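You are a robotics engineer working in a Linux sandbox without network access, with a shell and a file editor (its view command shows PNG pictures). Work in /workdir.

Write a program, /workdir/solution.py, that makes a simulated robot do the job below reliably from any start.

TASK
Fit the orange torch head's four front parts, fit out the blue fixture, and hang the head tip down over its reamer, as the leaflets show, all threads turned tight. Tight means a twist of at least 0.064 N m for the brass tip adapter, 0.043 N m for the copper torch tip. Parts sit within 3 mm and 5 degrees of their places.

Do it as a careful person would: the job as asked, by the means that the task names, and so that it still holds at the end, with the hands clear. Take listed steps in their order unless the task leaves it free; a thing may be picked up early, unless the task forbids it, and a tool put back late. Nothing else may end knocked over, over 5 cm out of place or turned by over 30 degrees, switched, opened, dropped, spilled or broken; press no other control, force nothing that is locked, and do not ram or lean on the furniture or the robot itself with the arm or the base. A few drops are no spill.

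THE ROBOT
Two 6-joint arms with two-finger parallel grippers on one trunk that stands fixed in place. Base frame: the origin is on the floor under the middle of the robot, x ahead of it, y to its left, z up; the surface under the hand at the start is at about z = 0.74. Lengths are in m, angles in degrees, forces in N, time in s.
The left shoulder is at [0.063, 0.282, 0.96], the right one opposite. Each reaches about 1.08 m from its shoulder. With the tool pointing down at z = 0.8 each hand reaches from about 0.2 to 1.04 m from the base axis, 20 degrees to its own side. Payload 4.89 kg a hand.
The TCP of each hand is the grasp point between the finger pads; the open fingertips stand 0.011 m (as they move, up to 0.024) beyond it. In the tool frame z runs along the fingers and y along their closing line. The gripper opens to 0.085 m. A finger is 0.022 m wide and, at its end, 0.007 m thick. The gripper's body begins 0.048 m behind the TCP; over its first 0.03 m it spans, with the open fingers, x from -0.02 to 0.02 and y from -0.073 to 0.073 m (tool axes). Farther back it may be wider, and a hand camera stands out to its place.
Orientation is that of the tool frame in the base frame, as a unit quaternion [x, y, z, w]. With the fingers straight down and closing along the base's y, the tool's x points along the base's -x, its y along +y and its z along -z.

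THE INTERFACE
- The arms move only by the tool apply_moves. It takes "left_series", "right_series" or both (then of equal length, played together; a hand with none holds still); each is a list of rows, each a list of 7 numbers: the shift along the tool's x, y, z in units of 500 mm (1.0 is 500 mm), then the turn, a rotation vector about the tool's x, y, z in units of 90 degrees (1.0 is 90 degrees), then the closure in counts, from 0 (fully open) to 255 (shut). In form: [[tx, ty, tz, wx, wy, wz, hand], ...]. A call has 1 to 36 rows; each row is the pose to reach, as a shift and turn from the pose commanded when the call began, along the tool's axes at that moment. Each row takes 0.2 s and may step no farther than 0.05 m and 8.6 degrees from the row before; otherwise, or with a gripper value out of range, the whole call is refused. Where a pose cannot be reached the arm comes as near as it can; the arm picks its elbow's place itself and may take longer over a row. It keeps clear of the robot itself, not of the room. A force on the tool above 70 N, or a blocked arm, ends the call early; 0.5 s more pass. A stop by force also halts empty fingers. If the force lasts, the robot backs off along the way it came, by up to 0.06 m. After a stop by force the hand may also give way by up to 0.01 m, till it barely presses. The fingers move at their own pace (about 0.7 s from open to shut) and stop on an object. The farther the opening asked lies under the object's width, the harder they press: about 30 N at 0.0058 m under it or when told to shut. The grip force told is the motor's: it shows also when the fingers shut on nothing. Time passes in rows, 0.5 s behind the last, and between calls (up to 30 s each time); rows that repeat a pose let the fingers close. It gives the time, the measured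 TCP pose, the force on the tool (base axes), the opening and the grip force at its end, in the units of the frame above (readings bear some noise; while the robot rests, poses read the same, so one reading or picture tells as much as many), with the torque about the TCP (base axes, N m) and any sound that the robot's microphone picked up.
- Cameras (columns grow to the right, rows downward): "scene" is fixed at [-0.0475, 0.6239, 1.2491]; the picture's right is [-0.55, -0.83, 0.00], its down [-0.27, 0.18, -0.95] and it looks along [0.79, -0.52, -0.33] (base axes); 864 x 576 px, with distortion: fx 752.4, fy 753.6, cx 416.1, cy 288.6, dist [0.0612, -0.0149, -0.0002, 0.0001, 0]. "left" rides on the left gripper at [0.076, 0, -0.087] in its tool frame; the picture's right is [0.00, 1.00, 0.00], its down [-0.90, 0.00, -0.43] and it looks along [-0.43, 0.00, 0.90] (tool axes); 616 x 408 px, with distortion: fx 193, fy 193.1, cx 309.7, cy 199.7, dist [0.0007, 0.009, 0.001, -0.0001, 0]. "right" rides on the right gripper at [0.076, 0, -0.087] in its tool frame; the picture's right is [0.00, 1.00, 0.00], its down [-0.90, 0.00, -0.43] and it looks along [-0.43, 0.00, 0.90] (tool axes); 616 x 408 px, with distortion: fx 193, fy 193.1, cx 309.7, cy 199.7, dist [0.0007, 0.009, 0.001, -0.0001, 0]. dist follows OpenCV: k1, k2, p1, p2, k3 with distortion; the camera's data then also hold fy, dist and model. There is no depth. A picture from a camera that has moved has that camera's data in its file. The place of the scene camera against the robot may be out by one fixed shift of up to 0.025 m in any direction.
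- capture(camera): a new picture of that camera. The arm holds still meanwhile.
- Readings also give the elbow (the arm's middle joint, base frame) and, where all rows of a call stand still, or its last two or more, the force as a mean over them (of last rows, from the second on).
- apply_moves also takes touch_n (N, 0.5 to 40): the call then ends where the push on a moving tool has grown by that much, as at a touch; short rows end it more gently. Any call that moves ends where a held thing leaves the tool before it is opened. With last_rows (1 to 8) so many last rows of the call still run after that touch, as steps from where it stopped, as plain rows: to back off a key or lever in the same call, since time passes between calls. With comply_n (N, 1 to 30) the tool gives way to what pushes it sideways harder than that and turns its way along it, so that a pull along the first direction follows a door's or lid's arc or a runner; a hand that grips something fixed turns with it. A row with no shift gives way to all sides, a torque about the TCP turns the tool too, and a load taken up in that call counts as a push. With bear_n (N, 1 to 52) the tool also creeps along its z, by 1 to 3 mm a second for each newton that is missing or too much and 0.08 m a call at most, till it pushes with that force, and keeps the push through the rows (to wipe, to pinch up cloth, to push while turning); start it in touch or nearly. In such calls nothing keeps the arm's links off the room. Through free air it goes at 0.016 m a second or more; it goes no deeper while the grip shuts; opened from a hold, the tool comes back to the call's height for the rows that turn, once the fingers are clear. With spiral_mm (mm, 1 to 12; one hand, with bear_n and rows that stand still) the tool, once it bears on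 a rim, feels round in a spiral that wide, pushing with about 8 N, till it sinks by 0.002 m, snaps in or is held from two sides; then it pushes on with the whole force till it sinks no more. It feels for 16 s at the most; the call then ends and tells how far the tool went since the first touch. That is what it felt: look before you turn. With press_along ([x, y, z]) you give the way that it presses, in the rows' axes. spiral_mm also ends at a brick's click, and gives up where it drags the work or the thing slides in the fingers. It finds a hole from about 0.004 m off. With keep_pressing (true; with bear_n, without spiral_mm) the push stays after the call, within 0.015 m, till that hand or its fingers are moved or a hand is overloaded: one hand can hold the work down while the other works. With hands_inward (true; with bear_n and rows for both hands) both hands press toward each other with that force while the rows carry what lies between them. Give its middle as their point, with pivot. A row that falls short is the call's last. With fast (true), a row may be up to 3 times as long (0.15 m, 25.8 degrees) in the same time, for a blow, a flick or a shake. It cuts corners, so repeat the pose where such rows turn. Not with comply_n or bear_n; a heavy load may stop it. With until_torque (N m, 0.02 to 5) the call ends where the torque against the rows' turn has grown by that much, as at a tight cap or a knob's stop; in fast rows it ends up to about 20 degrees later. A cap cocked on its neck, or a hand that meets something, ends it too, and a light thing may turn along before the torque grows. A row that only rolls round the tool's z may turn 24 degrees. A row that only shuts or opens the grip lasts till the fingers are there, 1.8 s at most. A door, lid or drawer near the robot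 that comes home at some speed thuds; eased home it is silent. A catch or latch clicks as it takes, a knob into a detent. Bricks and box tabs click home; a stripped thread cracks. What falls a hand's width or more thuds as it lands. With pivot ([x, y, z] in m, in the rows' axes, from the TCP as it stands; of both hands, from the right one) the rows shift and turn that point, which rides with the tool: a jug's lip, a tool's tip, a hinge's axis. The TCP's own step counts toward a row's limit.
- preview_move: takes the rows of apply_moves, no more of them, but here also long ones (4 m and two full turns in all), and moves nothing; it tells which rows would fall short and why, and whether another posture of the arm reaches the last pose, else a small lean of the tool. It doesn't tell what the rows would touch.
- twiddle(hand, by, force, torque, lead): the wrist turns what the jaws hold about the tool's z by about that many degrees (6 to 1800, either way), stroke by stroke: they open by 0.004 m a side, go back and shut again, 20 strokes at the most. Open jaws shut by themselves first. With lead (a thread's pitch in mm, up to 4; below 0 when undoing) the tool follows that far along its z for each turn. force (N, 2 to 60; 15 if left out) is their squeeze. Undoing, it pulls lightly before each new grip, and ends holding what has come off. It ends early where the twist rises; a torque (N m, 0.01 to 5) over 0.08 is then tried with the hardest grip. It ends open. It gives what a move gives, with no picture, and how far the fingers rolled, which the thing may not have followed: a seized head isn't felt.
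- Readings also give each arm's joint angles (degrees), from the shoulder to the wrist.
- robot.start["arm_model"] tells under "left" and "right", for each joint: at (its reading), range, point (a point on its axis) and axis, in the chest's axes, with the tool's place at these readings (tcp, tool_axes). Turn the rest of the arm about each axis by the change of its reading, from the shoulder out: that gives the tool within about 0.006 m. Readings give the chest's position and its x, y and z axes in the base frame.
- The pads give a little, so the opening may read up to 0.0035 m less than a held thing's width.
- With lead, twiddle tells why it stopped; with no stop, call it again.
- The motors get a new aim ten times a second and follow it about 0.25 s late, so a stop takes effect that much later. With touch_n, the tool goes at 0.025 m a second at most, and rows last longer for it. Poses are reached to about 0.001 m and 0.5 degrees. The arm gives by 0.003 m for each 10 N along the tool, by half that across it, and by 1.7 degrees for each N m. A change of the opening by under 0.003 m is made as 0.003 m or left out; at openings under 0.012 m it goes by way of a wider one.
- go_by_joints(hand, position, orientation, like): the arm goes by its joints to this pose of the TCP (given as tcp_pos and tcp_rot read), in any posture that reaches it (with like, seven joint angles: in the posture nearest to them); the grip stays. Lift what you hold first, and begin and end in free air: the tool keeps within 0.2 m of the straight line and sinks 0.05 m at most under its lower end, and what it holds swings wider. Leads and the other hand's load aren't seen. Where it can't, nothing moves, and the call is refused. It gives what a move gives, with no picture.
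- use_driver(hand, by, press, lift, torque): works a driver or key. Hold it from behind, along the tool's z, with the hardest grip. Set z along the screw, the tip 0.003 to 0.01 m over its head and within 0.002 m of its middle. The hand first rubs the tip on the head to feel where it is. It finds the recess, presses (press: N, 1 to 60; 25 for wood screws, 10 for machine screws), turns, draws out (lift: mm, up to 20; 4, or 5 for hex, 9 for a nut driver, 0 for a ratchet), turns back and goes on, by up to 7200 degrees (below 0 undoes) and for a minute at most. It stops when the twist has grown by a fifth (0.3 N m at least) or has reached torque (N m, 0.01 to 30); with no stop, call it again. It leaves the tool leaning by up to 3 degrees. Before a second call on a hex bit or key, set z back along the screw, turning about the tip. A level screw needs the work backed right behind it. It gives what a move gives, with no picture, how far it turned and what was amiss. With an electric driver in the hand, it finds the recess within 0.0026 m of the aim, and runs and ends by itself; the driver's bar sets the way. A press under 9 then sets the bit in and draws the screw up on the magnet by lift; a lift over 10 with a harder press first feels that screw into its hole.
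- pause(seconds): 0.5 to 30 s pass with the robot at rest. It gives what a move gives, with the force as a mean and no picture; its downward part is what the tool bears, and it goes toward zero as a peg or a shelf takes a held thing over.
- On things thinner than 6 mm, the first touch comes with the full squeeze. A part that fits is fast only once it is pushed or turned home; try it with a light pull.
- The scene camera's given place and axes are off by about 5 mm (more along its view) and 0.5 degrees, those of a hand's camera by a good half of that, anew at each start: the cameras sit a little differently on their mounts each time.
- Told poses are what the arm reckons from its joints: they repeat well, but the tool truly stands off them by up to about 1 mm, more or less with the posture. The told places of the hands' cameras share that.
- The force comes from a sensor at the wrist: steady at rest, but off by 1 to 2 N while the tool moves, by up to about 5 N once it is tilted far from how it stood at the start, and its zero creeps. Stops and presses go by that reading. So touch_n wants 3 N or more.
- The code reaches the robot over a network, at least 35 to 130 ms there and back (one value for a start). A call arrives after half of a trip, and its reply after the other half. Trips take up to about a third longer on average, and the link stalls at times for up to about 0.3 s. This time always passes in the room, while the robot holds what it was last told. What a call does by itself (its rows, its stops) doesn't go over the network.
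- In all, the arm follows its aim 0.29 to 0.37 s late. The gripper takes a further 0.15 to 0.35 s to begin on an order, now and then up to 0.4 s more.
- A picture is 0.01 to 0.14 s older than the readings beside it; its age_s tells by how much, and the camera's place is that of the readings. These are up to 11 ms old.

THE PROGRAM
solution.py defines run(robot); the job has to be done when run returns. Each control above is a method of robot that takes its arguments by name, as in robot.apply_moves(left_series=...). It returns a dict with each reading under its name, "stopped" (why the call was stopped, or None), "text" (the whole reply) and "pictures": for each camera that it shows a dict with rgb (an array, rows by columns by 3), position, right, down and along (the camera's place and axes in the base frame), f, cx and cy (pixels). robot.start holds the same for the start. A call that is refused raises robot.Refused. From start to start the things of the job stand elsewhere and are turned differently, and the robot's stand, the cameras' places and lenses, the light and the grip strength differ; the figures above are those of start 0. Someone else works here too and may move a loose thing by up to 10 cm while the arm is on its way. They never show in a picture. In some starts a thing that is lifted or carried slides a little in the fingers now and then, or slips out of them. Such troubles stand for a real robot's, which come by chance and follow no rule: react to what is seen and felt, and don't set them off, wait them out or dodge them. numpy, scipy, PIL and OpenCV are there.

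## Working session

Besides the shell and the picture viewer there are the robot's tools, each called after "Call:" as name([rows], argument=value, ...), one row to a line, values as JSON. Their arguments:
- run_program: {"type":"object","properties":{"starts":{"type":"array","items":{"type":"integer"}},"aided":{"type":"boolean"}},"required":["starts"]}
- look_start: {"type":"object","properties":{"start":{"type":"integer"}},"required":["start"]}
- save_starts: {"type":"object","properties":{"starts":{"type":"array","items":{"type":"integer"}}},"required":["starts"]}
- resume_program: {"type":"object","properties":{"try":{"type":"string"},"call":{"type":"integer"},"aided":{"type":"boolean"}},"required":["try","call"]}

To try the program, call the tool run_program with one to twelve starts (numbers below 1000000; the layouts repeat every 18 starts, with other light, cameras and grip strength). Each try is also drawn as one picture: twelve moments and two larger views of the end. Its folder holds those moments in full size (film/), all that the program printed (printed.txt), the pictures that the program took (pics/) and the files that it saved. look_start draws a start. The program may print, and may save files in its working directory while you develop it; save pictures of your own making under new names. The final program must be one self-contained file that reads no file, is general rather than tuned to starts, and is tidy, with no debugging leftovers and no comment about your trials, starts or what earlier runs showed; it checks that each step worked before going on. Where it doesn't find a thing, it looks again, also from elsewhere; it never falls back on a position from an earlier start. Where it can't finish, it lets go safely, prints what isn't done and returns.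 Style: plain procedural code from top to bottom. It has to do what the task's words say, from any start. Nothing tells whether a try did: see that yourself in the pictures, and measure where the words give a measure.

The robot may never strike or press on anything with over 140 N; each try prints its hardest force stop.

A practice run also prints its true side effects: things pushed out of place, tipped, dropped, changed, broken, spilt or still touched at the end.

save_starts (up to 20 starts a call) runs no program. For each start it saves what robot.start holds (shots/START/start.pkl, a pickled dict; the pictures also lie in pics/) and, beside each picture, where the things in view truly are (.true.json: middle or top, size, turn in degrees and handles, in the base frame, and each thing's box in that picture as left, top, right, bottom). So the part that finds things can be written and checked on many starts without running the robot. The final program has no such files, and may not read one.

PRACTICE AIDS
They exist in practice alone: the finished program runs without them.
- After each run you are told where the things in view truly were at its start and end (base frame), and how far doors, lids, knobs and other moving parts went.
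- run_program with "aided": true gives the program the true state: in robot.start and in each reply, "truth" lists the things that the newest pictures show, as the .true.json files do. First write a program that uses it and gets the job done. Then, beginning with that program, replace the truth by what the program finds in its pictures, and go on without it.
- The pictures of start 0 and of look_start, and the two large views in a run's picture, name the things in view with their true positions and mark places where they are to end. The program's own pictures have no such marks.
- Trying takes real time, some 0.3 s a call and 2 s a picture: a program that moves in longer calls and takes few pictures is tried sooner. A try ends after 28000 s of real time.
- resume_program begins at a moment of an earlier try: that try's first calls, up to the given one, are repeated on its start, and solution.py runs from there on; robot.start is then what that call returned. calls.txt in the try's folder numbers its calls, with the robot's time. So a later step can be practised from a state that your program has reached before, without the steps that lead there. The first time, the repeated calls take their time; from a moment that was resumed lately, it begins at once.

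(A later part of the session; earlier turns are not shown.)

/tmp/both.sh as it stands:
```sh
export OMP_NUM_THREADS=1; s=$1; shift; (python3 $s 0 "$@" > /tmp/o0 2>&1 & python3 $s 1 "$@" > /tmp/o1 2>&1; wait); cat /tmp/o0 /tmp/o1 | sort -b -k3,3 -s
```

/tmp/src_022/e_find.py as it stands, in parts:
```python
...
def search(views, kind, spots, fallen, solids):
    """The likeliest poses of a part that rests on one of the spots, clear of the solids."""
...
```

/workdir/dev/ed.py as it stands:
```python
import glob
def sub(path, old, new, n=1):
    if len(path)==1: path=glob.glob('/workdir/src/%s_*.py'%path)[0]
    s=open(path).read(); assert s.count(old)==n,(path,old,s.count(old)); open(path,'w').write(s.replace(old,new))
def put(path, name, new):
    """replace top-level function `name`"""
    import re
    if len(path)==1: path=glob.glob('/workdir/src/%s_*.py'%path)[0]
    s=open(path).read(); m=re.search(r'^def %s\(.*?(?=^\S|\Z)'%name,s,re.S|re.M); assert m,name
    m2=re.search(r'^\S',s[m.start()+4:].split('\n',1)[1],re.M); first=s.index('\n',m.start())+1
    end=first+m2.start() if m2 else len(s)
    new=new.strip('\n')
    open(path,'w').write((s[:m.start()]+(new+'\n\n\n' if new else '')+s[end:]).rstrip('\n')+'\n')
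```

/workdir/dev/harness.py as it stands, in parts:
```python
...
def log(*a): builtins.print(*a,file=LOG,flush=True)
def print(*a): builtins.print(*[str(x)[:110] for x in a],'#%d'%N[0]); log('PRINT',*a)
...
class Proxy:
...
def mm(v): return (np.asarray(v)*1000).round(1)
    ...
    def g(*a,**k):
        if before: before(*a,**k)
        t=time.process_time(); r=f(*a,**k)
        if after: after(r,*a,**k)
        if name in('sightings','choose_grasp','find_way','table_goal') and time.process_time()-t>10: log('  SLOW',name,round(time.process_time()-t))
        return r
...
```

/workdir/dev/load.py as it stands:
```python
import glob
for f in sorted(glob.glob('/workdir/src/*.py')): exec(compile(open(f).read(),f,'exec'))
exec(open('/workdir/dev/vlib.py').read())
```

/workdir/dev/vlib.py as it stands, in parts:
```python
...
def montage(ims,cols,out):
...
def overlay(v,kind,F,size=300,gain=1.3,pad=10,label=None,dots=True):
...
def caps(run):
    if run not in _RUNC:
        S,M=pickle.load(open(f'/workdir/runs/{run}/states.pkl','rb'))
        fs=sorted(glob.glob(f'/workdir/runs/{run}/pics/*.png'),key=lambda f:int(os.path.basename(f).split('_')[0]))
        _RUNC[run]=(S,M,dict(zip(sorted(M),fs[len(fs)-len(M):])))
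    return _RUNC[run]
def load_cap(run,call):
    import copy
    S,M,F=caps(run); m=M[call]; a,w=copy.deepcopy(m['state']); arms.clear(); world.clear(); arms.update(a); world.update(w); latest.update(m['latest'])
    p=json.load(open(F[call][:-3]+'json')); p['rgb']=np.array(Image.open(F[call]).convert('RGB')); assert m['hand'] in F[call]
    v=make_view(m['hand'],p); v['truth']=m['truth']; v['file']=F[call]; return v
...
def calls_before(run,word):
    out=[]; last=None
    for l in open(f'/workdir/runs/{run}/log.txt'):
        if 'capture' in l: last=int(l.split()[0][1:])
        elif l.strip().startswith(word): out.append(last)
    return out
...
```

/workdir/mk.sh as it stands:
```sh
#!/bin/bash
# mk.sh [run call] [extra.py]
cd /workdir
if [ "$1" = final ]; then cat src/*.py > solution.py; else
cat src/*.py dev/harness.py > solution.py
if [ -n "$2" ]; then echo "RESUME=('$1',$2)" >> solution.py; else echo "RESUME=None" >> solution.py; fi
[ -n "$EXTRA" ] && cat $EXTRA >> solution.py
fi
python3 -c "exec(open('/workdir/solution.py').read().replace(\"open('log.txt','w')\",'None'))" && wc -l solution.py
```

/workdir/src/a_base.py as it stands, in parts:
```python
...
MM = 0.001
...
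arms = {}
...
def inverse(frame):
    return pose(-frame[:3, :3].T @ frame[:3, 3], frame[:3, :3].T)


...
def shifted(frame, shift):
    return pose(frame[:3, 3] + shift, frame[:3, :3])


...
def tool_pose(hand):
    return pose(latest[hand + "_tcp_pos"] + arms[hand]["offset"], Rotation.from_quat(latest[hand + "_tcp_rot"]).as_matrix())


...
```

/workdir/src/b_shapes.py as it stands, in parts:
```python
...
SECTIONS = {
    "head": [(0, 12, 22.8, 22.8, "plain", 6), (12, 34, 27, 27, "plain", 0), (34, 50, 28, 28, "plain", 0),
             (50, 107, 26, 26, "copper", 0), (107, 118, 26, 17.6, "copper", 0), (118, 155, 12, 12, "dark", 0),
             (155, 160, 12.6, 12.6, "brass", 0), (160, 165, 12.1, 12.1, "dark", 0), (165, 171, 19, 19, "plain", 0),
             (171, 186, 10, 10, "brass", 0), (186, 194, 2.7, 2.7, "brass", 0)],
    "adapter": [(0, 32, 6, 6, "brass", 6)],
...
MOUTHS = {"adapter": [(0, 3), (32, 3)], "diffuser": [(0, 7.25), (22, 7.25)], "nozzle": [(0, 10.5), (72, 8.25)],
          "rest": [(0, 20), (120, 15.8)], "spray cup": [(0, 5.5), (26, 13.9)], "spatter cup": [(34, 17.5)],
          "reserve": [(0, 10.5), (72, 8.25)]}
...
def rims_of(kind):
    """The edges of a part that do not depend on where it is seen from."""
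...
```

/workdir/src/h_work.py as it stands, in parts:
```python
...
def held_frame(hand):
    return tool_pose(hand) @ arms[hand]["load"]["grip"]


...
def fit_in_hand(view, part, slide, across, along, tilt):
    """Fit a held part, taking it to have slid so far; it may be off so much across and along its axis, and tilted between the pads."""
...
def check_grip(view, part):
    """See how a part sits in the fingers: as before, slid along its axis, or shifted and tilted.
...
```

```bash
cd /workdir && sed -n 60,120p dev/vlib.py; sed -n 110,215p src/b_shapes.py; cat src/c_see.py
```

```text
    c=f'/workdir/runs/{RUNS[s]}/cal.pkl'
    if not os.path.exists(c):
        F=find_fixture(V0); fx={}
        for h in HANDS: fx[h],sh=fit_fixture(h,[v for v in V if v['hand']==h],F,(8,8,6,5,4,3,2,1.5,1.5,1.5))
        pickle.dump((fx,{h:arms[h]['correction'] for h in HANDS}),open(c,'wb'))
    fx,co=pickle.load(open(c,'rb'))
    for h in HANDS: arms[h]['correction']=co[h]; arms[h]['fixture']=fx[h]
    world.clear(); world['fixture']=fx['left']
    return V0,V,list(T.values())
_RUNC={}
def caps(run):
    if run not in _RUNC:
        S,M=pickle.load(open(f'/workdir/runs/{run}/states.pkl','rb'))
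        fs=sorted(glob.glob(f'/workdir/runs/{run}/pics/*.png'),key=lambda f:int(os.path.basename(f).split('_')[0]))
        _RUNC[run]=(S,M,dict(zip(sorted(M),fs[len(fs)-len(M):])))
    return _RUNC[run]
def load_cap(run,call):
    import copy
    S,M,F=caps(run); m=M[call]; a,w=copy.deepcopy(m['state']); arms.clear(); world.clear(); arms.update(a); world.update(w); latest.update(m['latest'])
    p=json.load(open(F[call][:-3]+'json')); p['rgb']=np.array(Image.open(F[call]).convert('RGB')); assert m['hand'] in F[call]
    v=make_view(m['hand'],p); v['truth']=m['truth']; v['file']=F[call]; return v
def load_mark(run,call):
    import copy
    a,w,l=copy.deepcopy(caps(run)[0][call]); arms.clear(); world.clear(); arms.update(a); world.update(w); latest.update(l)
def calls_before(run,word):
    out=[]; last=None
    for l in open(f'/workdir/runs/{run}/log.txt'):
        if 'capture' in l: last=int(l.split()[0][1:])
        elif l.strip().startswith(word): out.append(last)
    return out
def true_of(v,kind,near):
    ts=[t for t in v['truth'] if KIND.get(t['name'])==kind.replace('torch','head')]
    return min(ts,key=lambda t:np.linalg.norm(t['centre']-near)) if ts else None
def mm(v): return (np.asarray(v)*1000).round(1)

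def rim(z, radius, flats):
    if flats:
        return polygon(corners_of(z, radius, flats), 2 + int(radius / 4))
    return circle(np.array([0, 0, z]), radius, int(10 + 1.3 * radius))


@functools.cache
def rims_of(kind):
    """The edges of a part that do not depend on where it is seen from."""
    sections, found = SECTIONS[kind], []
    for below, (z0, z1, r0, r1, colour, flats), above in zip([None] + sections, sections, sections[1:] + [None]):
        if colour != "open":
            if below is None or abs(below[3] - r0) > 0.6:
                found.append(rim(z0, r0, flats))
            if above is None or abs(above[2] - r1) > 0.6 or above[4:] != (colour, flats):
                found.append(rim(z1, r1, flats))
    mouths = [rim(z, radius, 4 * (kind == "spatter cup")) for z, radius in MOUTHS.get(kind, [])]
    return np.vstack(found + mouths)


def inside(kind, points, margin=0.3):
    """Which points, given in the part's frame, lie within its outer shape."""
    x, y, z = np.moveaxis(np.asarray(points) / MM, -1, 0)
    spread = {0: np.hypot(x, y)}
    within = np.zeros(x.shape, bool)
    for z0, z1, r0, r1, _, flats in SECTIONS[kind]:
        if flats not in spread:
            spread[flats] = (np.maximum(abs(y), 0.866 * abs(x) + 0.5 * abs(y)) if flats == 6
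                             else np.maximum(abs(x), abs(y) - CUP_STRETCH))
        within |= (z > z0 + 0.05) & (z < z1 - 0.05) & (spread[flats] < r0 + (r1 - r0) * (z - z0) / (z1 - z0) - margin)
    return within


def unshaded(kind, points, eye):
    """Which points of a part its own body does not hide."""
    steps = np.array([1, 2, 4, 6, 9, 13, 18, 24, 32, 42, 55, 70, 90]) * MM
    return ~inside(kind, points[:, None] + unit(eye - points)[:, None] * steps[:, None]).any(1)


def outline(kind, eye):
    """The edges of a part that show from the eye, all in the part's frame."""
    sides = []
    ex, ey, ez = eye / MM
    for z0, z1, r0, r1, colour, flats in SECTIONS[kind]:
        count = int(1.8 * np.sqrt(z1 - z0)) - 2
        cosine = (r0 + (r1 - r0) / (z1 - z0) * (ez - z0)) / max(np.hypot(ex, ey), 1e-6)
        if flats:
            corners = corners_of(z0, r0, flats)
            facing = np.sum(np.cross(np.roll(corners, -1, 0) - corners, UP) * (eye / MM - corners), 1) > 0
            sides += [segment(corner, corner + UP * (z1 - z0), count) for corner in corners[facing != np.roll(facing, 1)]]
        elif colour != "open" and abs(cosine) < 0.97:
            for angle in np.arctan2(ey, ex) + np.array([-1, 1]) * np.arccos(cosine):
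                spoke = np.array([np.cos(angle), np.sin(angle), 0])
                sides.append(segment(r0 * spoke + z0 * UP, r1 * spoke + z1 * UP, count))
    edges = np.vstack([rims_of(kind), *sides])
    return edges[unshaded(kind, edges[:, :3], eye)]


def streaks(kind, eye):
    """Lines along the side of a lying part where glints or bars run that way."""
    z0, z1, radius = STREAKED[kind]
    angles = np.arctan2(eye[1], eye[0]) + np.arcsin([-0.7, -0.5, -0.2, 0.2, 0.5, 0.7])
    spokes = radius * np.c_[np.cos(angles), np.sin(angles), 0 * angles]
    return np.vstack([segment(spoke + z0 * UP, spoke + z1 * UP, 12) for spoke in spokes])


def colour_number(colour):
    return COLOURS.index(colour) if colour in COLOURS else 0


@functools.cache
def skin_of(kind):
    """Points spread over a part's sides, and the colour at each."""
    points, colours = [], []
    for z0, z1, r0, r1, colour, flats in SECTIONS[kind]:
        rings = int(np.ceil((z1 - z0) / (4 + max(r0, r1) / 4)))
        for share in (np.arange(rings) + 0.5) / rings:
            z, radius = z0 + share * (z1 - z0), r0 + share * (r1 - r0)
            ring = polygon(corners_of(z, radius, flats), 7 - flats) if flats else circle(z * UP, radius, 10)
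            points.append(ring[:, :3])
            colours += [colour_number(colour)] * len(ring)
    return np.vstack(points), np.array(colours)


@functools.cache
def hull_of(kind):
    """Balls of no size all over the part, for keeping it clear of other things."""
    points = np.vstack([skin_of(kind)[0], rims_of(kind)[::2, :3]])
    return np.c_[points, np.zeros(len(points))]


def solids_of(kind, frame):
    solids = []
    for z0, z1, r0, r1, _, flats in SECTIONS[kind]:
        across = [r0, r0 + CUP_STRETCH] if flats == 4 else [max(r0, r1) * (1.155 if flats else 1)]
        solids.append((frame @ pose(UP * (z0 + z1) / 2 * MM), np.array(across + [(z1 - z0) / 2]) * MM))
    return solids


def box_solid(frame, x0, x1, y0, y1, top):
    return frame @ pose(np.array([x0 + x1, y0 + y1, top]) * MM / 2), np.array([x1 - x0, y1 - y0, top]) * MM / 2


def walls_of(frame, x0, x1, y0, y1, top):
    return [box_solid(frame, a - 2, b + 2, c - 2, d + 2, top)


# ---------------------------------------------------------------- pictures

SCATTER = np.vstack([np.zeros(6), np.random.default_rng(0).normal(size=(2500, 6))])


def make_view(hand, picture):
    """A hand camera's picture, freed of the lens's distortion, with a mask of what the hand itself does not hide."""
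    lens = np.array([[picture["f"], 0, picture["cx"]], [0, picture.get("fy", picture["f"]), picture["cy"]], [0, 0, 1]])
    rgb = np.asarray(picture["rgb"], np.float32)
    layers = cv2.undistort(np.dstack([rgb, np.ones_like(rgb[..., 0])]), lens, np.array(picture.get("dist", [0.0] * 5)))
    view = {"hand": hand, "told": told_camera(picture), "lens": lens,
            "smooth": cv2.GaussianBlur(layers[..., :3], (0, 0), 0.65),
            "free": ndimage.binary_erosion(layers[..., 3] > 0.99, iterations=4).astype(np.uint8)}
    view["free"][int(lens[1, 2] + 0.61 * lens[1, 1]):] = 0
    width = latest[hand + "_width"]
    balls = np.vstack([finger_balls(width), body_balls(width)])
    mount = arms[hand]["mount"] @ arms[hand]["correction"]
    depths = into_frame(mount, balls[:, :3])[:, 2]
    for pixel, depth, radius in zip(project(view, balls[:, :3], mount), depths, balls[:, 3]):
        if depth > 0.03:
            cv2.circle(view["free"], np.round(pixel).astype(int).tolist(), int(lens[0, 0] * (radius + 0.002) / depth) + 1, 0, -1)
    return view


def camera_of(view):
    arm = arms[view["hand"]]
    return shifted(view["told"], arm["offset"]) @ arm["correction"]


def project(view, points, camera=None):
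    """Pixels of points in the base frame; those behind the camera land far off the picture."""
    matrix = view["lens"] @ inverse(camera_of(view) if camera is None else camera)[:3]
    rays = cv2.transform(points.reshape(1, -1, 3), matrix).reshape(points.shape) if points.size else points
    return rays[..., :2] / np.maximum(rays[..., 2:], 1e-5)


def sample(image, pixels):
    """Values of an image between its pixels; zero outside it."""
    count = pixels.size // 2
    padded = np.zeros((count // 256 + 1, 256, 2), np.float32)
    padded.reshape(-1, 2)[:count] = pixels.reshape(-1, 2)
    values = cv2.remap(image, padded, None, cv2.INTER_LINEAR)
    return values.reshape(-1, *image.shape[2:])[:count].reshape(*pixels.shape[:-1], *image.shape[2:])


def blocked(eye, points, solids):
    """Which points are hidden from the eye behind one of the solids."""
    hidden = np.zeros(len(points), bool)
    for frame, half in solids:
        start = into_frame(frame, points)
        ray = into_frame(frame, eye) - start + 1e-9
        slabs = slice(2, 3) if len(half) == 2 else slice(0, 3)
        size = half[-1:] if len(half) == 2 else half
        ends = np.sort([(-size - start[:, slabs]) / ray[:, slabs], (size - start[:, slabs]) / ray[:, slabs]], axis=0)
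        enter, leave = ends[0].max(1), ends[1].min(1)
        if len(half) == 2:
            a, b = np.sum(ray[:, :2] ** 2, 1), np.sum(ray[:, :2] * start[:, :2], 1)
            root = np.sqrt(np.maximum(b * b - a * (np.sum(start[:, :2] ** 2, 1) - half[0] ** 2), 0))
            enter, leave = np.maximum(enter, (-b - root) / a), np.minimum(leave, (-b + root) / a)
        hidden |= (np.minimum(leave, 1) - np.maximum(enter, 0)) * np.linalg.norm(ray, axis=1) > 0.002
    return hidden


def edge_pixels(view, frame, edges):
    """Where a model's edges lie in the picture, and the directions square to them, to their right."""
    pixels = project(view, into_base(frame, edges[:, :3]))
    along = unit(project(view, into_base(frame, edges[:, :3] + 1e-4 * edges[:, 3:6])) - pixels)
    return pixels, np.c_[-along[:, 1], along[:, 0]]


def contrasts_across(view, pixels, normals, reach, darker_right=False):
    """Offsets in quarter pixels across each model edge, and the picture's contrast at each."""
    offsets = np.arange(-reach - 0.5, reach + 0.51, 0.25)
    line = pixels[:, None] + normals[:, None] * offsets[:, None]
    aside = normals[:, None, ::-1] * [1, -1]
    colours = sum(sample(view["smooth"], line + k * aside) for k in (-1, 0, 1)) / 3
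    steps = ndimage.gaussian_filter1d(colours[:, :-4] - colours[:, 4:], 1.2, axis=1, mode="nearest")
    return offsets[2:-2], steps[..., 0] if darker_right else np.linalg.norm(steps, axis=2) / np.sqrt(3)


def find_edges(view, pixels, normals, reach, darker_right=False):
    """The offset in pixels to the clearest edge across each model edge, and that edge's contrast."""
    offsets, contrast = contrasts_across(view, pixels, normals, reach, darker_right)
    peaks = (contrast[:, 1:-1] >= contrast[:, :-2]) & (contrast[:, 1:-1] > contrast[:, 2:])
    merit = peaks * np.sqrt(np.maximum(contrast[:, 1:-1], 0)) * np.exp(-0.5 * (offsets[1:-1] / reach) ** 2)
    rows, best = np.arange(len(pixels)), merit.argmax(1) + 1
    before, at, after = (contrast[rows, best + k] for k in (-1, 0, 1))
    between = np.clip(0.5 * (before - after) / np.minimum(before - 2 * at + after, -1e-6), -1, 1)
    return offsets[best] + 0.25 * between, at * (merit.max(1) > 0)


def in_the_open(view, pixels):
    return sample(view["free"], pixels) > 0


def slopes(function, count):
    """A function's value at zero and its derivatives there."""
    value = function(np.zeros(count))
    return value, np.stack([(function(step) - value) / 1e-5 for step in 1e-5 * np.eye(count)], -1)


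def fit_fixture(hand, views, frame, reaches, cover=(), calibrate=True):
    """Fit the fixture's pose, and with it the camera's true seat on the hand; returns the pose and the share of edges met."""
    leeway = np.array([0.02, 0.02, 1e-5, 1e-5, 1e-5, 0.1] + ([0.003] * 3 + [0.007] * 3 if calibrate else [1e-6] * 6))
    first, share = frame, 0.0
    for reach in reaches:
        drift = np.r_[difference(first, frame), difference(np.eye(4), arms[hand]["correction"]) * calibrate]
        normal, right = np.diag(leeway ** -2.0), -drift / leeway ** 2
        met = []
        for view in views:
            camera = camera_of(view)
            pixels, normals = edge_pixels(view, frame, FIXTURE_EDGES)
            seen = in_the_open(view, pixels) & ~blocked(camera[:3, 3], into_base(frame, FIXTURE_EDGES[:, :3]),
                                                        [box_solid(frame, *BLOCK), *cover])
            if seen.sum() < 10:
                continue
            points, normals = FIXTURE_EDGES[seen, :3], normals[seen]
            offsets, contrast = find_edges(view, pixels[seen], normals, reach, darker_right=True)
            _, slope = slopes(lambda change: np.sum(normals * project(
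                view, into_base(nudged(frame, change[:6]), points), nudged(camera, change[6:])), 1), 12)
            weights = (contrast > 5) / (1 + (offsets / (0.2 * reach)) ** 2)
            normal += slope.T @ (slope * weights[:, None])
            right += slope.T @ (offsets * weights)
            met.extend((contrast > 5) & (abs(offsets) < 0.8))
        change = np.linalg.solve(normal, right)
        frame = nudged(frame, change[:6])
        arms[hand]["correction"] = nudged(arms[hand]["correction"], change[6:])
        share = np.mean(met) if met else 0.0
    return frame, share


def visible_outline(view, kind, frame, cover):
    """The part's edges that this view shows."""
    eye = camera_of(view)[:3, 3]
    edges = outline(kind, into_frame(frame, eye))
    points = into_base(frame, edges[:, :3])
    return edges[in_the_open(view, project(view, points)) & ~blocked(eye, points, cover)]


def votes_for(view, pixels, normals, offsets):
    """How much edge the picture shows for each row of offsets across the model's edges."""
    reach = min(np.ceil(np.percentile(abs(offsets[:200]), 99)) + 1, 30)
    _, contrast = contrasts_across(view, pixels, normals, reach)
    crest = (contrast / (ndimage.maximum_filter1d(contrast, 13, axis=1) + 0.1)) ** 3 * contrast / (contrast + 5)
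    columns = np.clip(np.round(4 * (offsets + reach)), 0, contrast.shape[1] - 1).astype(int)
    return crest[np.arange(len(pixels)), columns].sum(1)


def fit_part(views, kind, frame, leeway, cover=(), pivot=None):
    """Move a part's model onto its edges in the views.

    Leeway tells how far it may be off along (m) and about (rad) the pivot's axes, by default those
    of the base at the part's middle. Returns the pose and the share of edges met.
    """
    if pivot is None:
        pivot = pose(middle_of(kind, frame))
    seat, change, share = inverse(pivot) @ frame, np.zeros(6), 0.0
    stiffness = np.maximum(leeway, 1e-6) ** -2.0
    for scatter, reach in ((1, 0), (0.3, 0), (0, 2), (0, 1.5), (0, 1.5)):
        guesses = scatter * SCATTER * leeway
        votes = -0.5 * (change + guesses) ** 2 @ stiffness
        normal, right, met = np.diag(stiffness), -stiffness * change, []
        probes = [nudged(pivot, change + step) @ seat for step in 1e-5 * np.eye(6)]
        for view in views:
            edges = visible_outline(view, kind, frame, cover)
            if len(edges) < 6:
                continue
            pixels, normals = edge_pixels(view, frame, edges)
            moved = project(view, np.array([into_base(probe, edges[:, :3]) for probe in probes]))
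            slope = np.sum((moved - pixels) * normals, 2).T / 1e-5
            if scatter:
                votes += votes_for(view, pixels, normals, guesses @ slope.T)
                continue
            offsets, contrast = find_edges(view, pixels, normals, reach)
            weights = contrast ** 2 / (contrast ** 2 + 64) / (1 + (offsets / (0.3 * reach)) ** 2)
            normal += slope.T @ (slope * weights[:, None])
            right += slope.T @ (offsets * weights)
            met.extend(contrast ** 2 / (contrast ** 2 + 9) / (1 + (offsets / 0.7) ** 4))
        change = change + (guesses[votes.argmax()] if scatter else np.linalg.solve(normal, right))
        frame = nudged(pivot, change) @ seat
        share = np.mean(met) if met else 0.0
    return frame, share
```

```bash
cd /workdir && cat > /tmp/s2.py <<'E'
exec(open('/workdir/dev/load.py').read())
ims=[]
for run in ('025_start111','025_start112','025_start115','025_start108','022_start104','022_start106'):
    c=calls_before(run,'seat spatter')[0]; v=load_cap(run,c); p=arms[v['hand']]['load']; check_grip(v,p)
    G=p['grip']; print(run,v['hand'],mm(G[:3,3]),'lean %.2f side %.2f spin %.2f'%(np.degrees(np.arctan2(-G[0,2],-G[2,2])),np.degrees(np.arcsin(G[1,2])),np.degrees(np.arctan2(G[1,0],G[0,0]))),tool_pose(v['hand'])[:3,0].round(3))
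    ims.append(overlay(v,'spatter cup',held_frame(v['hand']),480,label=run,pad=25))
montage(ims,3,'/workdir/v/a.png')
E
python3 /tmp/s2.py
```

```text
025_start111 left [-0.1 -0.1 35.4] lean -0.23 side -0.01 spin 179.89 [-1.    -0.     0.008]
025_start112 right [ 1.1 -0.5 40. ] lean 0.23 side 0.08 spin -89.91 [ 0.    -1.    -0.007]
025_start115 right [-2.7  0.3 39.8] lean -0.38 side -0.05 spin 89.96 [-0.003 -1.    -0.001]
025_start108 left [-0.4  0.1 34.9] lean -0.55 side -0.01 spin -179.89 [-1.    -0.008  0.006]
022_start104 right [-0.5  0.  34. ] lean -0.26 side 0.04 spin -179.99 [-1.    -0.002  0.002]
022_start106 right [-0.2  0.6 39.4] lean -0.00 side -0.04 spin -89.71 [ 0.003 -1.    -0.   ]
(1440, 960)
```

View /workdir/v/a.png

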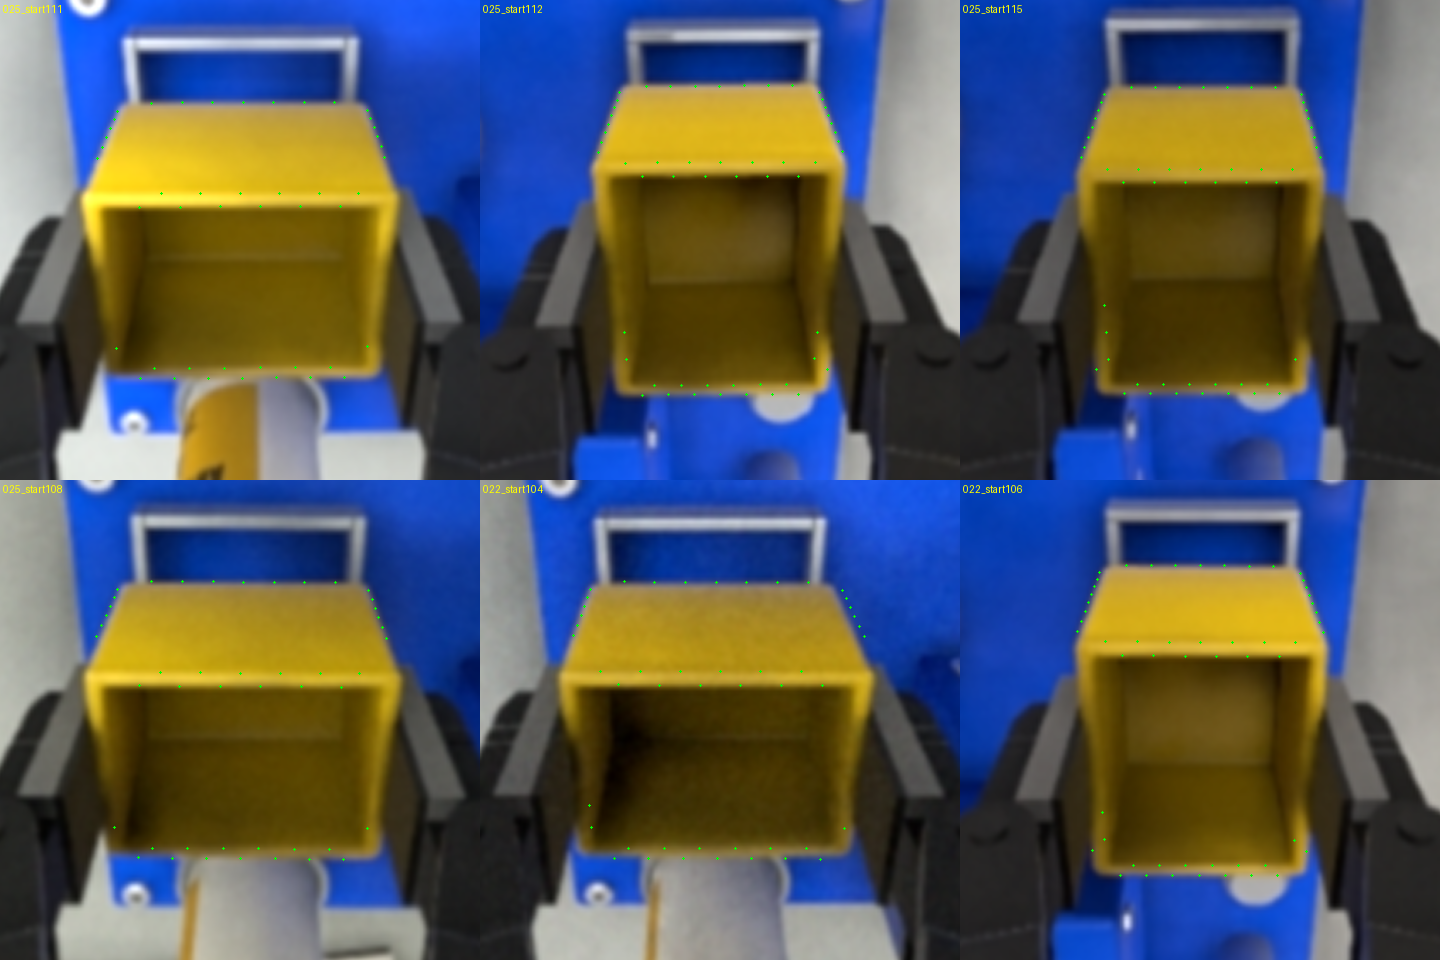

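```bash
cd /workdir && for d in runs/022_* runs/025_*; do awk -v d=$d '/^MARK/{k=$2; n=0} k=="spatter"&&/grasp spatter cup seat/{s=1; g=$0; sub(/.*room [0-9.]+/,"",g); sub(/lean.*/,"",g)} s&&/pregrasp spatter/{p=$0; sub(/.*moved/,"",p); sub(/tilt.*/,"",p)} s&&/inhand spatter/&&!i{i=$0; sub(/.*cup /,"",i); gsub(/side -?[0-9.]+/,"",i); sub(/shares.*/,"",i)} s&&/peck spatter/{z=$0; sub(/.*cup /,"",z)} END{print substr(d,10), g, p, i, "in at", z}' $d/log.txt; done | tr -s ' '
```

```text
start100 [-0. -0. 34.6] [ 0.4 0.4 -0.2] [ 589.3 -405.6 756.6] [-1. 0.2 34.9] lean -0.1 -> [-1. 0.2 35.8] lean -0.0 in at [ 0.4 -0.1 -1.1]
start101 [-0. 0. 38.6] [-1.1 -0.1 -0.1] [ 647.4 -406.4 756.5] [-0.5 -0.1 38.5] lean -0.1 -> [-0.8 0. 38.6] lean -0.2 in at [ 0.3 0.9 -0.4]
start102 [ 0. 0. 34.6] [ 0.2 0.2 -0.2] [ 615.8 -428.2 756.6] [-0.4 0.1 34.2] lean -0.1 -> [-0.6 0.1 34.1] lean -0.1 in at [ 0.9 -0.8 -0.2]
start103 [-0. 0. 38.6] [ 0.5 0.8 -0.2] [ 749.4 -147. 757. ] [-0.1 -0. 38.7] lean 0.2 -> [-0.1 -0.3 39.4] lean 0.2 in at [ 0.2 0.8 -1.1]
start104 [ 0. -0. 34.6] [-0.3 1.1 -0.2] [ 649.3 -464.8 757.1] [-0.3 0.3 34.6] lean -0.3 -> [-0.5 0. 34. ] lean -0.3 in at [0.3 0.4 0.7]
start105 [-0. 0. 34.6] [ 0.5 0.2 -0.2] [ 482.8 -265.7 756.5] [ 0.5 0. 34.2] lean 0.1 -> [ 0.4 0. 34.6] lean 0.1 in at [ 1. -0.2 -0.8]
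start106 [ 0. 0. 38.6] [-0.1 0.5 -0.2] [ 547.9 -422.1 756.6] [-0.1 0.3 38.9] lean 0.0 -> [-0.2 0.6 39.4] lean -0.0 in at [-0.2 0.2 -0.8]
start107 [ 0. -0. 34.6] [ 0.3 -0.3 -0.2] [ 622.8 -301.2 756.9] [ 0.1 0. 35. ] lean -0.3 -> [-1.2 0. 35.6] lean -0.0 in at [ 0.9 -0.8 -0.7]
start108 [ 0. 0. 34.6] [-0.1 0.9 -0.2] [634.1 -96.7 757.1] [-0.2 -0.1 34.5] lean -0.5 -> [-0.4 0.1 34.9] lean -0.6 in at [ 1.1 -0.1 -0.4]
start109 [ 0. 0. 34.6] [ 1.4 0.9 -0.2] [ 641.3 -517.9 756.7] [-0.5 0.3 34.9] lean -0.2 -> [-0.4 0.3 35.8] lean -0.2 in at [ 1.1 0.1 -1. ]
start110 [ 0. -0. 38.6] [ 0.5 0. -0.1] [ 868.9 -202.8 756.8] [-0.3 -0.1 38.8] lean 0.2 -> [-0.4 0.4 38.1] lean 0.2 in at [ 0.5 -0.2 0.8]
start111 [ 0. 0. 34.6] [-1.7 -0.3 -0.2] [548.5 29.1 756.8] [-0.1 -0.1 34.6] lean -0.2 -> [-0.1 -0.1 35.4] lean -0.2 in at [ 1.3 -0.5 -0.6]
start112 [ 0. 0. 38.6] [ 0.4 -0.8 -0.2] [ 469.8 -304.4 756.8] [ 0.6 -0.1 38.4] lean 0.2 -> [ 1.1 -0.5 40. ] lean 0.2 in at [ 0.6 1.4 -1.5]
start113 [ 0. 0. 38.6] [ 0.1 -0.7 -0.1] [ 614.8 -378.1 757. ] [ 0.5 0.1 38.3] lean 0.0 -> [ 0.7 0.7 38.9] lean 0.0 in at [ 0.4 0.9 -0.2]
start114 [ 0. 0. 34.6] [-1.1 0.7 -0.1] [ 611.8 -349.2 756.8] [-0.4 0.4 34.1] lean 0.0 -> [-0.5 0.2 34.2] lean 0.0 in at [ 0.6 0.5 -0.2]
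start115 [ 0. -0. 38.6] [ 0.8 -0.1 -0.1] [ 646.9 -262.7 756.7] [-0.3 0. 38.3] lean -0.1 -> [-2.7 0.3 39.8] lean -0.4 in at [ 0. 1.9 -1.8]
```

```bash
cd /workdir && cat > /tmp/s3.py <<'E'
exec(open('/workdir/dev/load.py').read())
import re
runs=[os.path.basename(d) for d in sorted(glob.glob('/workdir/runs/02[25]_*'))]
D=[]
for run in runs:
    L=open(f'/workdir/runs/{run}/log.txt').read()
    ok=np.array([float(x) for x in re.findall(r'peck spatter cup \[(.*?)\]',L)[-1].split()])*MM
    c=calls_before(run,'seat spatter')[-1]; v=load_cap(run,c); p=arms[v['hand']]['load']; check_grip(v,p)
    F=shifted(held_frame(v['hand']),-ok); G=inverse(tool_pose(v['hand']))@F
    c1=calls_before(run,'seat spatter')[0]; S,M,_=caps(run); c0=max(k for k in M if k<c1)
    D.append((run,c0,c1,G))
def test(r,m,z0,z1):
    SECTIONS['spatter cup']=[(z0,z1,r,r,'brass',4)]; MOUTHS['spatter cup']=[(z1,m)]; rims_of.cache_clear()
    E0=[];E1=[];SH=[]
    for run,c0,c1,G in D:
        v=load_cap(run,c0); p=arms[v['hand']]['load']; F,s0=fit_in_hand(v,p,0,.001,.0003,.006); g=inverse(tool_pose(v['hand']))@F; E0.append((g-G)[:3,3])
        v=load_cap(run,c1); p=arms[v['hand']]['load']; p['grip']=g; s1=fit_in_hand(v,p,0,.0003,.0008,.006)[1]; check_grip(v,p); E1.append((p['grip']-G)[:3,3]); SH.append((s0,s1))
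    print(r,m,z0,z1,'first',(np.mean(E0,0)*1000).round(2),(np.std(E0,0)*1000).round(2),'second',(np.mean(E1,0)*1000).round(2),(np.std(E1,0)*1000).round(2),np.mean(SH,0).round(3),flush=True)
for a in eval(sys.argv[2])[int(sys.argv[1])::2]: test(*a)
E
bash /tmp/both.sh /tmp/s3.py '[(20,17.5,0,34),(19.7,17.5,0,34),(19.7,17.5,0.3,33.7),(20,18,0,34),(19.7,18,0.3,33.7),(19.7,17.2,0.3,33.7),(20,17.5,0.5,33.5),(19.5,17.5,0,34)]'
```

```text
20 17.5 0 34 first [-0.57 -0.28  0.1 ] [0.62 0.49 0.2 ] second [-0.83 -0.22  0.59] [0.5  0.39 0.68] [0.589 0.709]
19.7 17.5 0 34 first [-0.48 -0.19  0.1 ] [0.64 0.56 0.19] second [-0.48 -0.12  0.25] [0.43 0.34 0.61] [0.666 0.75 ]
20 18 0 34 first [-0.7  -0.33  0.12] [0.6  0.49 0.21] second [-0.97 -0.25  0.84] [0.46 0.34 0.64] [0.558 0.651]
19.5 17.5 0 34 first [-0.37 -0.18  0.09] [0.64 0.53 0.18] second [-0.1  -0.14 -0.15] [0.43 0.34 0.62] [0.665 0.698]
19.7 17.5 0.3 33.7 first [-0.56 -0.19  0.07] [0.65 0.56 0.19] second [-0.38 -0.14 -0.04] [0.4  0.35 0.53] [0.668 0.727]
19.7 18 0.3 33.7 first [-0.64 -0.21  0.07] [0.66 0.54 0.19] second [-0.39 -0.15  0.13] [0.36 0.35 0.43] [0.587 0.621]
19.7 17.2 0.3 33.7 first [-0.49 -0.18  0.06] [0.66 0.57 0.2 ] second [-0.4  -0.13  0.01] [0.42 0.36 0.63] [0.646 0.74 ]
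20 17.5 0.5 33.5 first [-0.75 -0.26  0.06] [0.64 0.53 0.2 ] second [-0.82 -0.21  0.26] [0.51 0.41 0.66] [0.618 0.698]
```

```bash
cd /workdir && bash /tmp/both.sh /tmp/s3.py '[(19.6,17.3,0,34),(19.6,17.3,0,33.6),(19.5,17.2,0,34),(19.5,17.3,0,33.6),(19.6,17.1,0,34),(19.4,17.2,0,34)]'; grep -n "spatter\|CUP_" src/*.py | cut -c1-170
```

```text
19.6 17.3 0 34 first [-0.37 -0.18  0.08] [0.66 0.57 0.19] second [-0.23 -0.13 -0.02] [0.38 0.36 0.54] [0.67  0.748]
19.5 17.2 0 34 first [-0.29 -0.17  0.08] [0.65 0.55 0.19] second [-0.   -0.13 -0.29] [0.38 0.35 0.64] [0.663 0.728]
19.6 17.1 0 34 first [-0.34 -0.17  0.08] [0.68 0.57 0.19] second [-0.2  -0.13 -0.06] [0.4  0.34 0.57] [0.642 0.745]
19.6 17.3 0 33.6 first [-0.53 -0.18  0.05] [0.66 0.56 0.19] second [-0.21 -0.13 -0.34] [0.39 0.35 0.61] [0.668 0.719]
19.5 17.3 0 33.6 first [-0.47 -0.17  0.05] [0.64 0.53 0.19] second [-0.08 -0.13 -0.48] [0.44 0.34 0.67] [0.66  0.675]
19.4 17.2 0 34 first [-0.23 -0.17  0.07] [0.64 0.52 0.19] second [ 0.11 -0.14 -0.4 ] [0.41 0.35 0.65] [0.657 0.685]
src/b_shapes.py:69:    "spatter cup": [(0, 34, 20, 20, "brass", 4)],
src/b_shapes.py:75:          "rest": [(0, 20), (120, 15.8)], "spray cup": [(0, 5.5), (26, 13.9)], "spatter cup": [(34, 17.5)],
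src/b_shapes.py:79:CUP_STRETCH = 5
src/b_shapes.py:85:         "reamer": (18,), "rest": (55, 100, 10), "spray cup": (13, 3, 23), "flask": (86, 8, 40), "spatter cup": (17,),
src/b_shapes.py:108:    return hexagon(middle, 2 * radius) if flats == 6 else oblong(middle, radius, radius + CUP_STRETCH)
src/b_shapes.py:127:    mouths = [rim(z, radius, 4 * (kind == "spatter cup")) for z, radius in MOUTHS.get(kind, [])]
src/b_shapes.py:139:                             else np.maximum(abs(x), abs(y) - CUP_STRETCH))
src/b_shapes.py:205:        across = [r0, r0 + CUP_STRETCH] if flats == 4 else [max(r0, r1) * (1.155 if flats else 1)]
src/b_shapes.py:253:    ("spatter cup", (*FRAME[:2], 16), 10, 4, 1.1, 3.5),
src/e_find.py:171:    period = {"spatter cup": 180}.get(kind, 1)
src/f_survey.py:6:EASIEST_FIRST = [*HEAVY, "spatter cup", "flask", "rest", "nozzle", "reserve", "spray cup", "reamer", "diffuser", "adapter", "tip"]
src/g_plan.py:8:         "spray cup": (34, 20, 24.5), "flask": (38, 55, 63), "spatter cup": (50, 26, 33)}
src/g_plan.py:13:              "spray cup": (34, 22, 26, 18, 30), "flask": (38, 42, 56, 26, 66, 10), "spatter cup": (50, 26, 33, 19, 40, 12)}
src/g_plan.py:14:HEADSTAND_GRIPS = {**SIDE_GRIPS, "spray cup": (22, 1.5, 0), "spatter cup": (50, 8, 15, 1), "rest": (52, 12, 100, 92)}
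src/g_plan.py:21:PERIODS = {"head": 60, "spatter cup": 180}
src/g_plan.py:55:            spins = range(0, 360, 90 if kind == "spatter cup" else 15)
src/g_plan.py:57:            width = (size - 2 * CUP_STRETCH * round(np.sin(np.radians(spin)) ** 2) * (kind == "spatter cup")) * MM
src/g_plan.py:61:            firm = kind == "spatter cup" or np.sum(girths(kind, inverse(tool) @ frame, width) > 0.88 * width) >= 4
src/g_plan.py:184:    if lying(frame) and kind != "spatter cup":
src/h_work.py:65:    if kind == "spatter cup" or lying(frame):
```

```bash
cd /workdir && cat > /tmp/e3.py <<'E'
exec(open('/workdir/dev/ed.py').read())
sub('b','"spatter cup": [(0, 34, 20, 20, "brass", 4)]','"spatter cup": [(0, 34, 19.55, 19.55, "brass", 4)]')
sub('b','"spatter cup": [(34, 17.5)]','"spatter cup": [(34, 17.3)]')
E
python3 /tmp/e3.py; cat > dev/forces.py <<'E'
import sys,glob,re
for f in sorted(glob.glob('/workdir/runs/%s/log.txt'%sys.argv[1])):
    k='';out=[]
    for l in open(f):
        if l.startswith('MARK'): k=l.split()[1]
        m=re.search(r'#(\d+) t\d+ (.*?) ?[lr] n(\d+) \[.*?\] F\[(.*?)\] w([\d.]+) g(\d+)',l)
        if m and 'bear' not in l:
            F=[float(x) for x in m.group(4).split(',')]; n=sum(x*x for x in F)**.5
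            if n>float(sys.argv[2]): out.append('%s#%s%s F%s w%s'%(k[:5],m.group(1),'T' if 'touch' in l else 'tw' if 'twid' in l else '',[round(x) for x in F],m.group(5)))
    print(f.split('/')[3],'; '.join(out))
E
python3 dev/forces.py '02[25]*' 7.5 | cut -c1-700
```

```text
022_start100 torch#324 F[2, 0, -8] w51.5
022_start101 torch#388 F[1, -1, -9] w51.2; torch#390 F[0, -1, -9] w51.2; torch#391 F[0, -2, -8] w51.2; torch#393 F[0, -1, -9] w51.2; torch#394T F[0, -1, -9] w51.2; torch#395T F[0, -1, -9] w51.2; torch#396T F[0, -1, -8] w51.2; torch#397T F[-1, -1, -8] w51.2
022_start102 
022_start103 torch#381 F[-7, 0, 8] w71.6; torch#383 F[-7, 1, 8] w71.6; torch#384T F[-6, 1, 8] w71.6; torch#385T F[-6, 1, 8] w71.6; torch#386 F[-9, 3, 8] w51.6; torch#390 F[-9, 3, 1] w51.6; torch#392 F[-8, 3, 2] w51.6; torch#393T F[-8, 3, 2] w51.6; torch#394T F[-9, 2, 2] w51.6; torch#395T F[-9, 2, 1] w51.6; torch#396T F[-9, 3, 4] w51.6; torch#397 F[-8, 3, 8] w64.0; torch#398 F[-8, 2, 9] w64.0
022_start104 torch#345 F[-1, -3, -10] w51.7; torch#347 F[-1, -5, -7] w50.8; torch#349 F[-1, -4, -7] w50.8; torch#350T F[-1, -4, -7] w50.8; torch#351T F[-2, -3, -7] w50.8; torch#352T F[-2, -3, -8] w50.8
022_start105 torch#337 F[2, 3, -7] w51.1; torch#339 F[3, -1, -9] w51.1; torch#340 F[3, -1, -9] w51.1; torch#342 F[3, -1, -9] w51.1; torch#343T F[2, 0, -9] w51.1; torch#344T F[2, 0, -9] w50.9
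022_start106 reame#155T F[-1, 1, 8] w13.6; torch#350 F[0, 4, -11] w51.7; torch#352 F[0, 4, -10] w50.8; torch#354 F[0, 4, -9] w50.8; torch#355T F[0, 4, -10] w50.8; torch#356T F[0, 5, -10] w50.8; torch#357T F[0, 5, -9] w50.8; torch#358T F[0, 5, -9] w50.8
022_start107 reser#287 F[2, -3, -7] w26.0; reser#289T F[2, -2, -8] w26.0
025_start108 
025_start109 torch#334 F[-3, 0, -8] w51.2
025_start110 reame#239T F[2, 0, 8] w13.6; torch#422 F[3, 3, -7] w51.7; torch#429T F[4, 2, -6] w51.7
025_start111 torch#418 F[1, 2, -11] w51.5; torch#420 F[0, 2, -9] w51.5; torch#421 F[0, 2, -8] w51.5; torch#423 F[0, 2, -9] w51.5; torch#424T F[-1, 2, -8] w51.5; torch#425T F[-1, 2, -8] w51.5
025_start112 torch#441 F[-1, -2, -8] w50.8; torch#443 F[0, -4, -7] w50.8; torch#446T F[0, -4, -7] w50.8; torch#447T F[0, -4, -6] w50.8; torch#448T F[0, -4, -7] w50.8
025_start113 torch#365 F[-2, 1, -8] w51.6; torch#366 F[-2, 1, -8] w51.6; torch#368 F[-2, 1, -8] w51.6; torch#369T F[-2, 1, -8] w51.6; torch#370T F[-1, 1, -8] w51.6; torch#371T F[-2, 1, -9] w51.6
025_start114 
025_start115 
```

```bash
cd /workdir && ./mk.sh
```

```text
2091 solution.py
```

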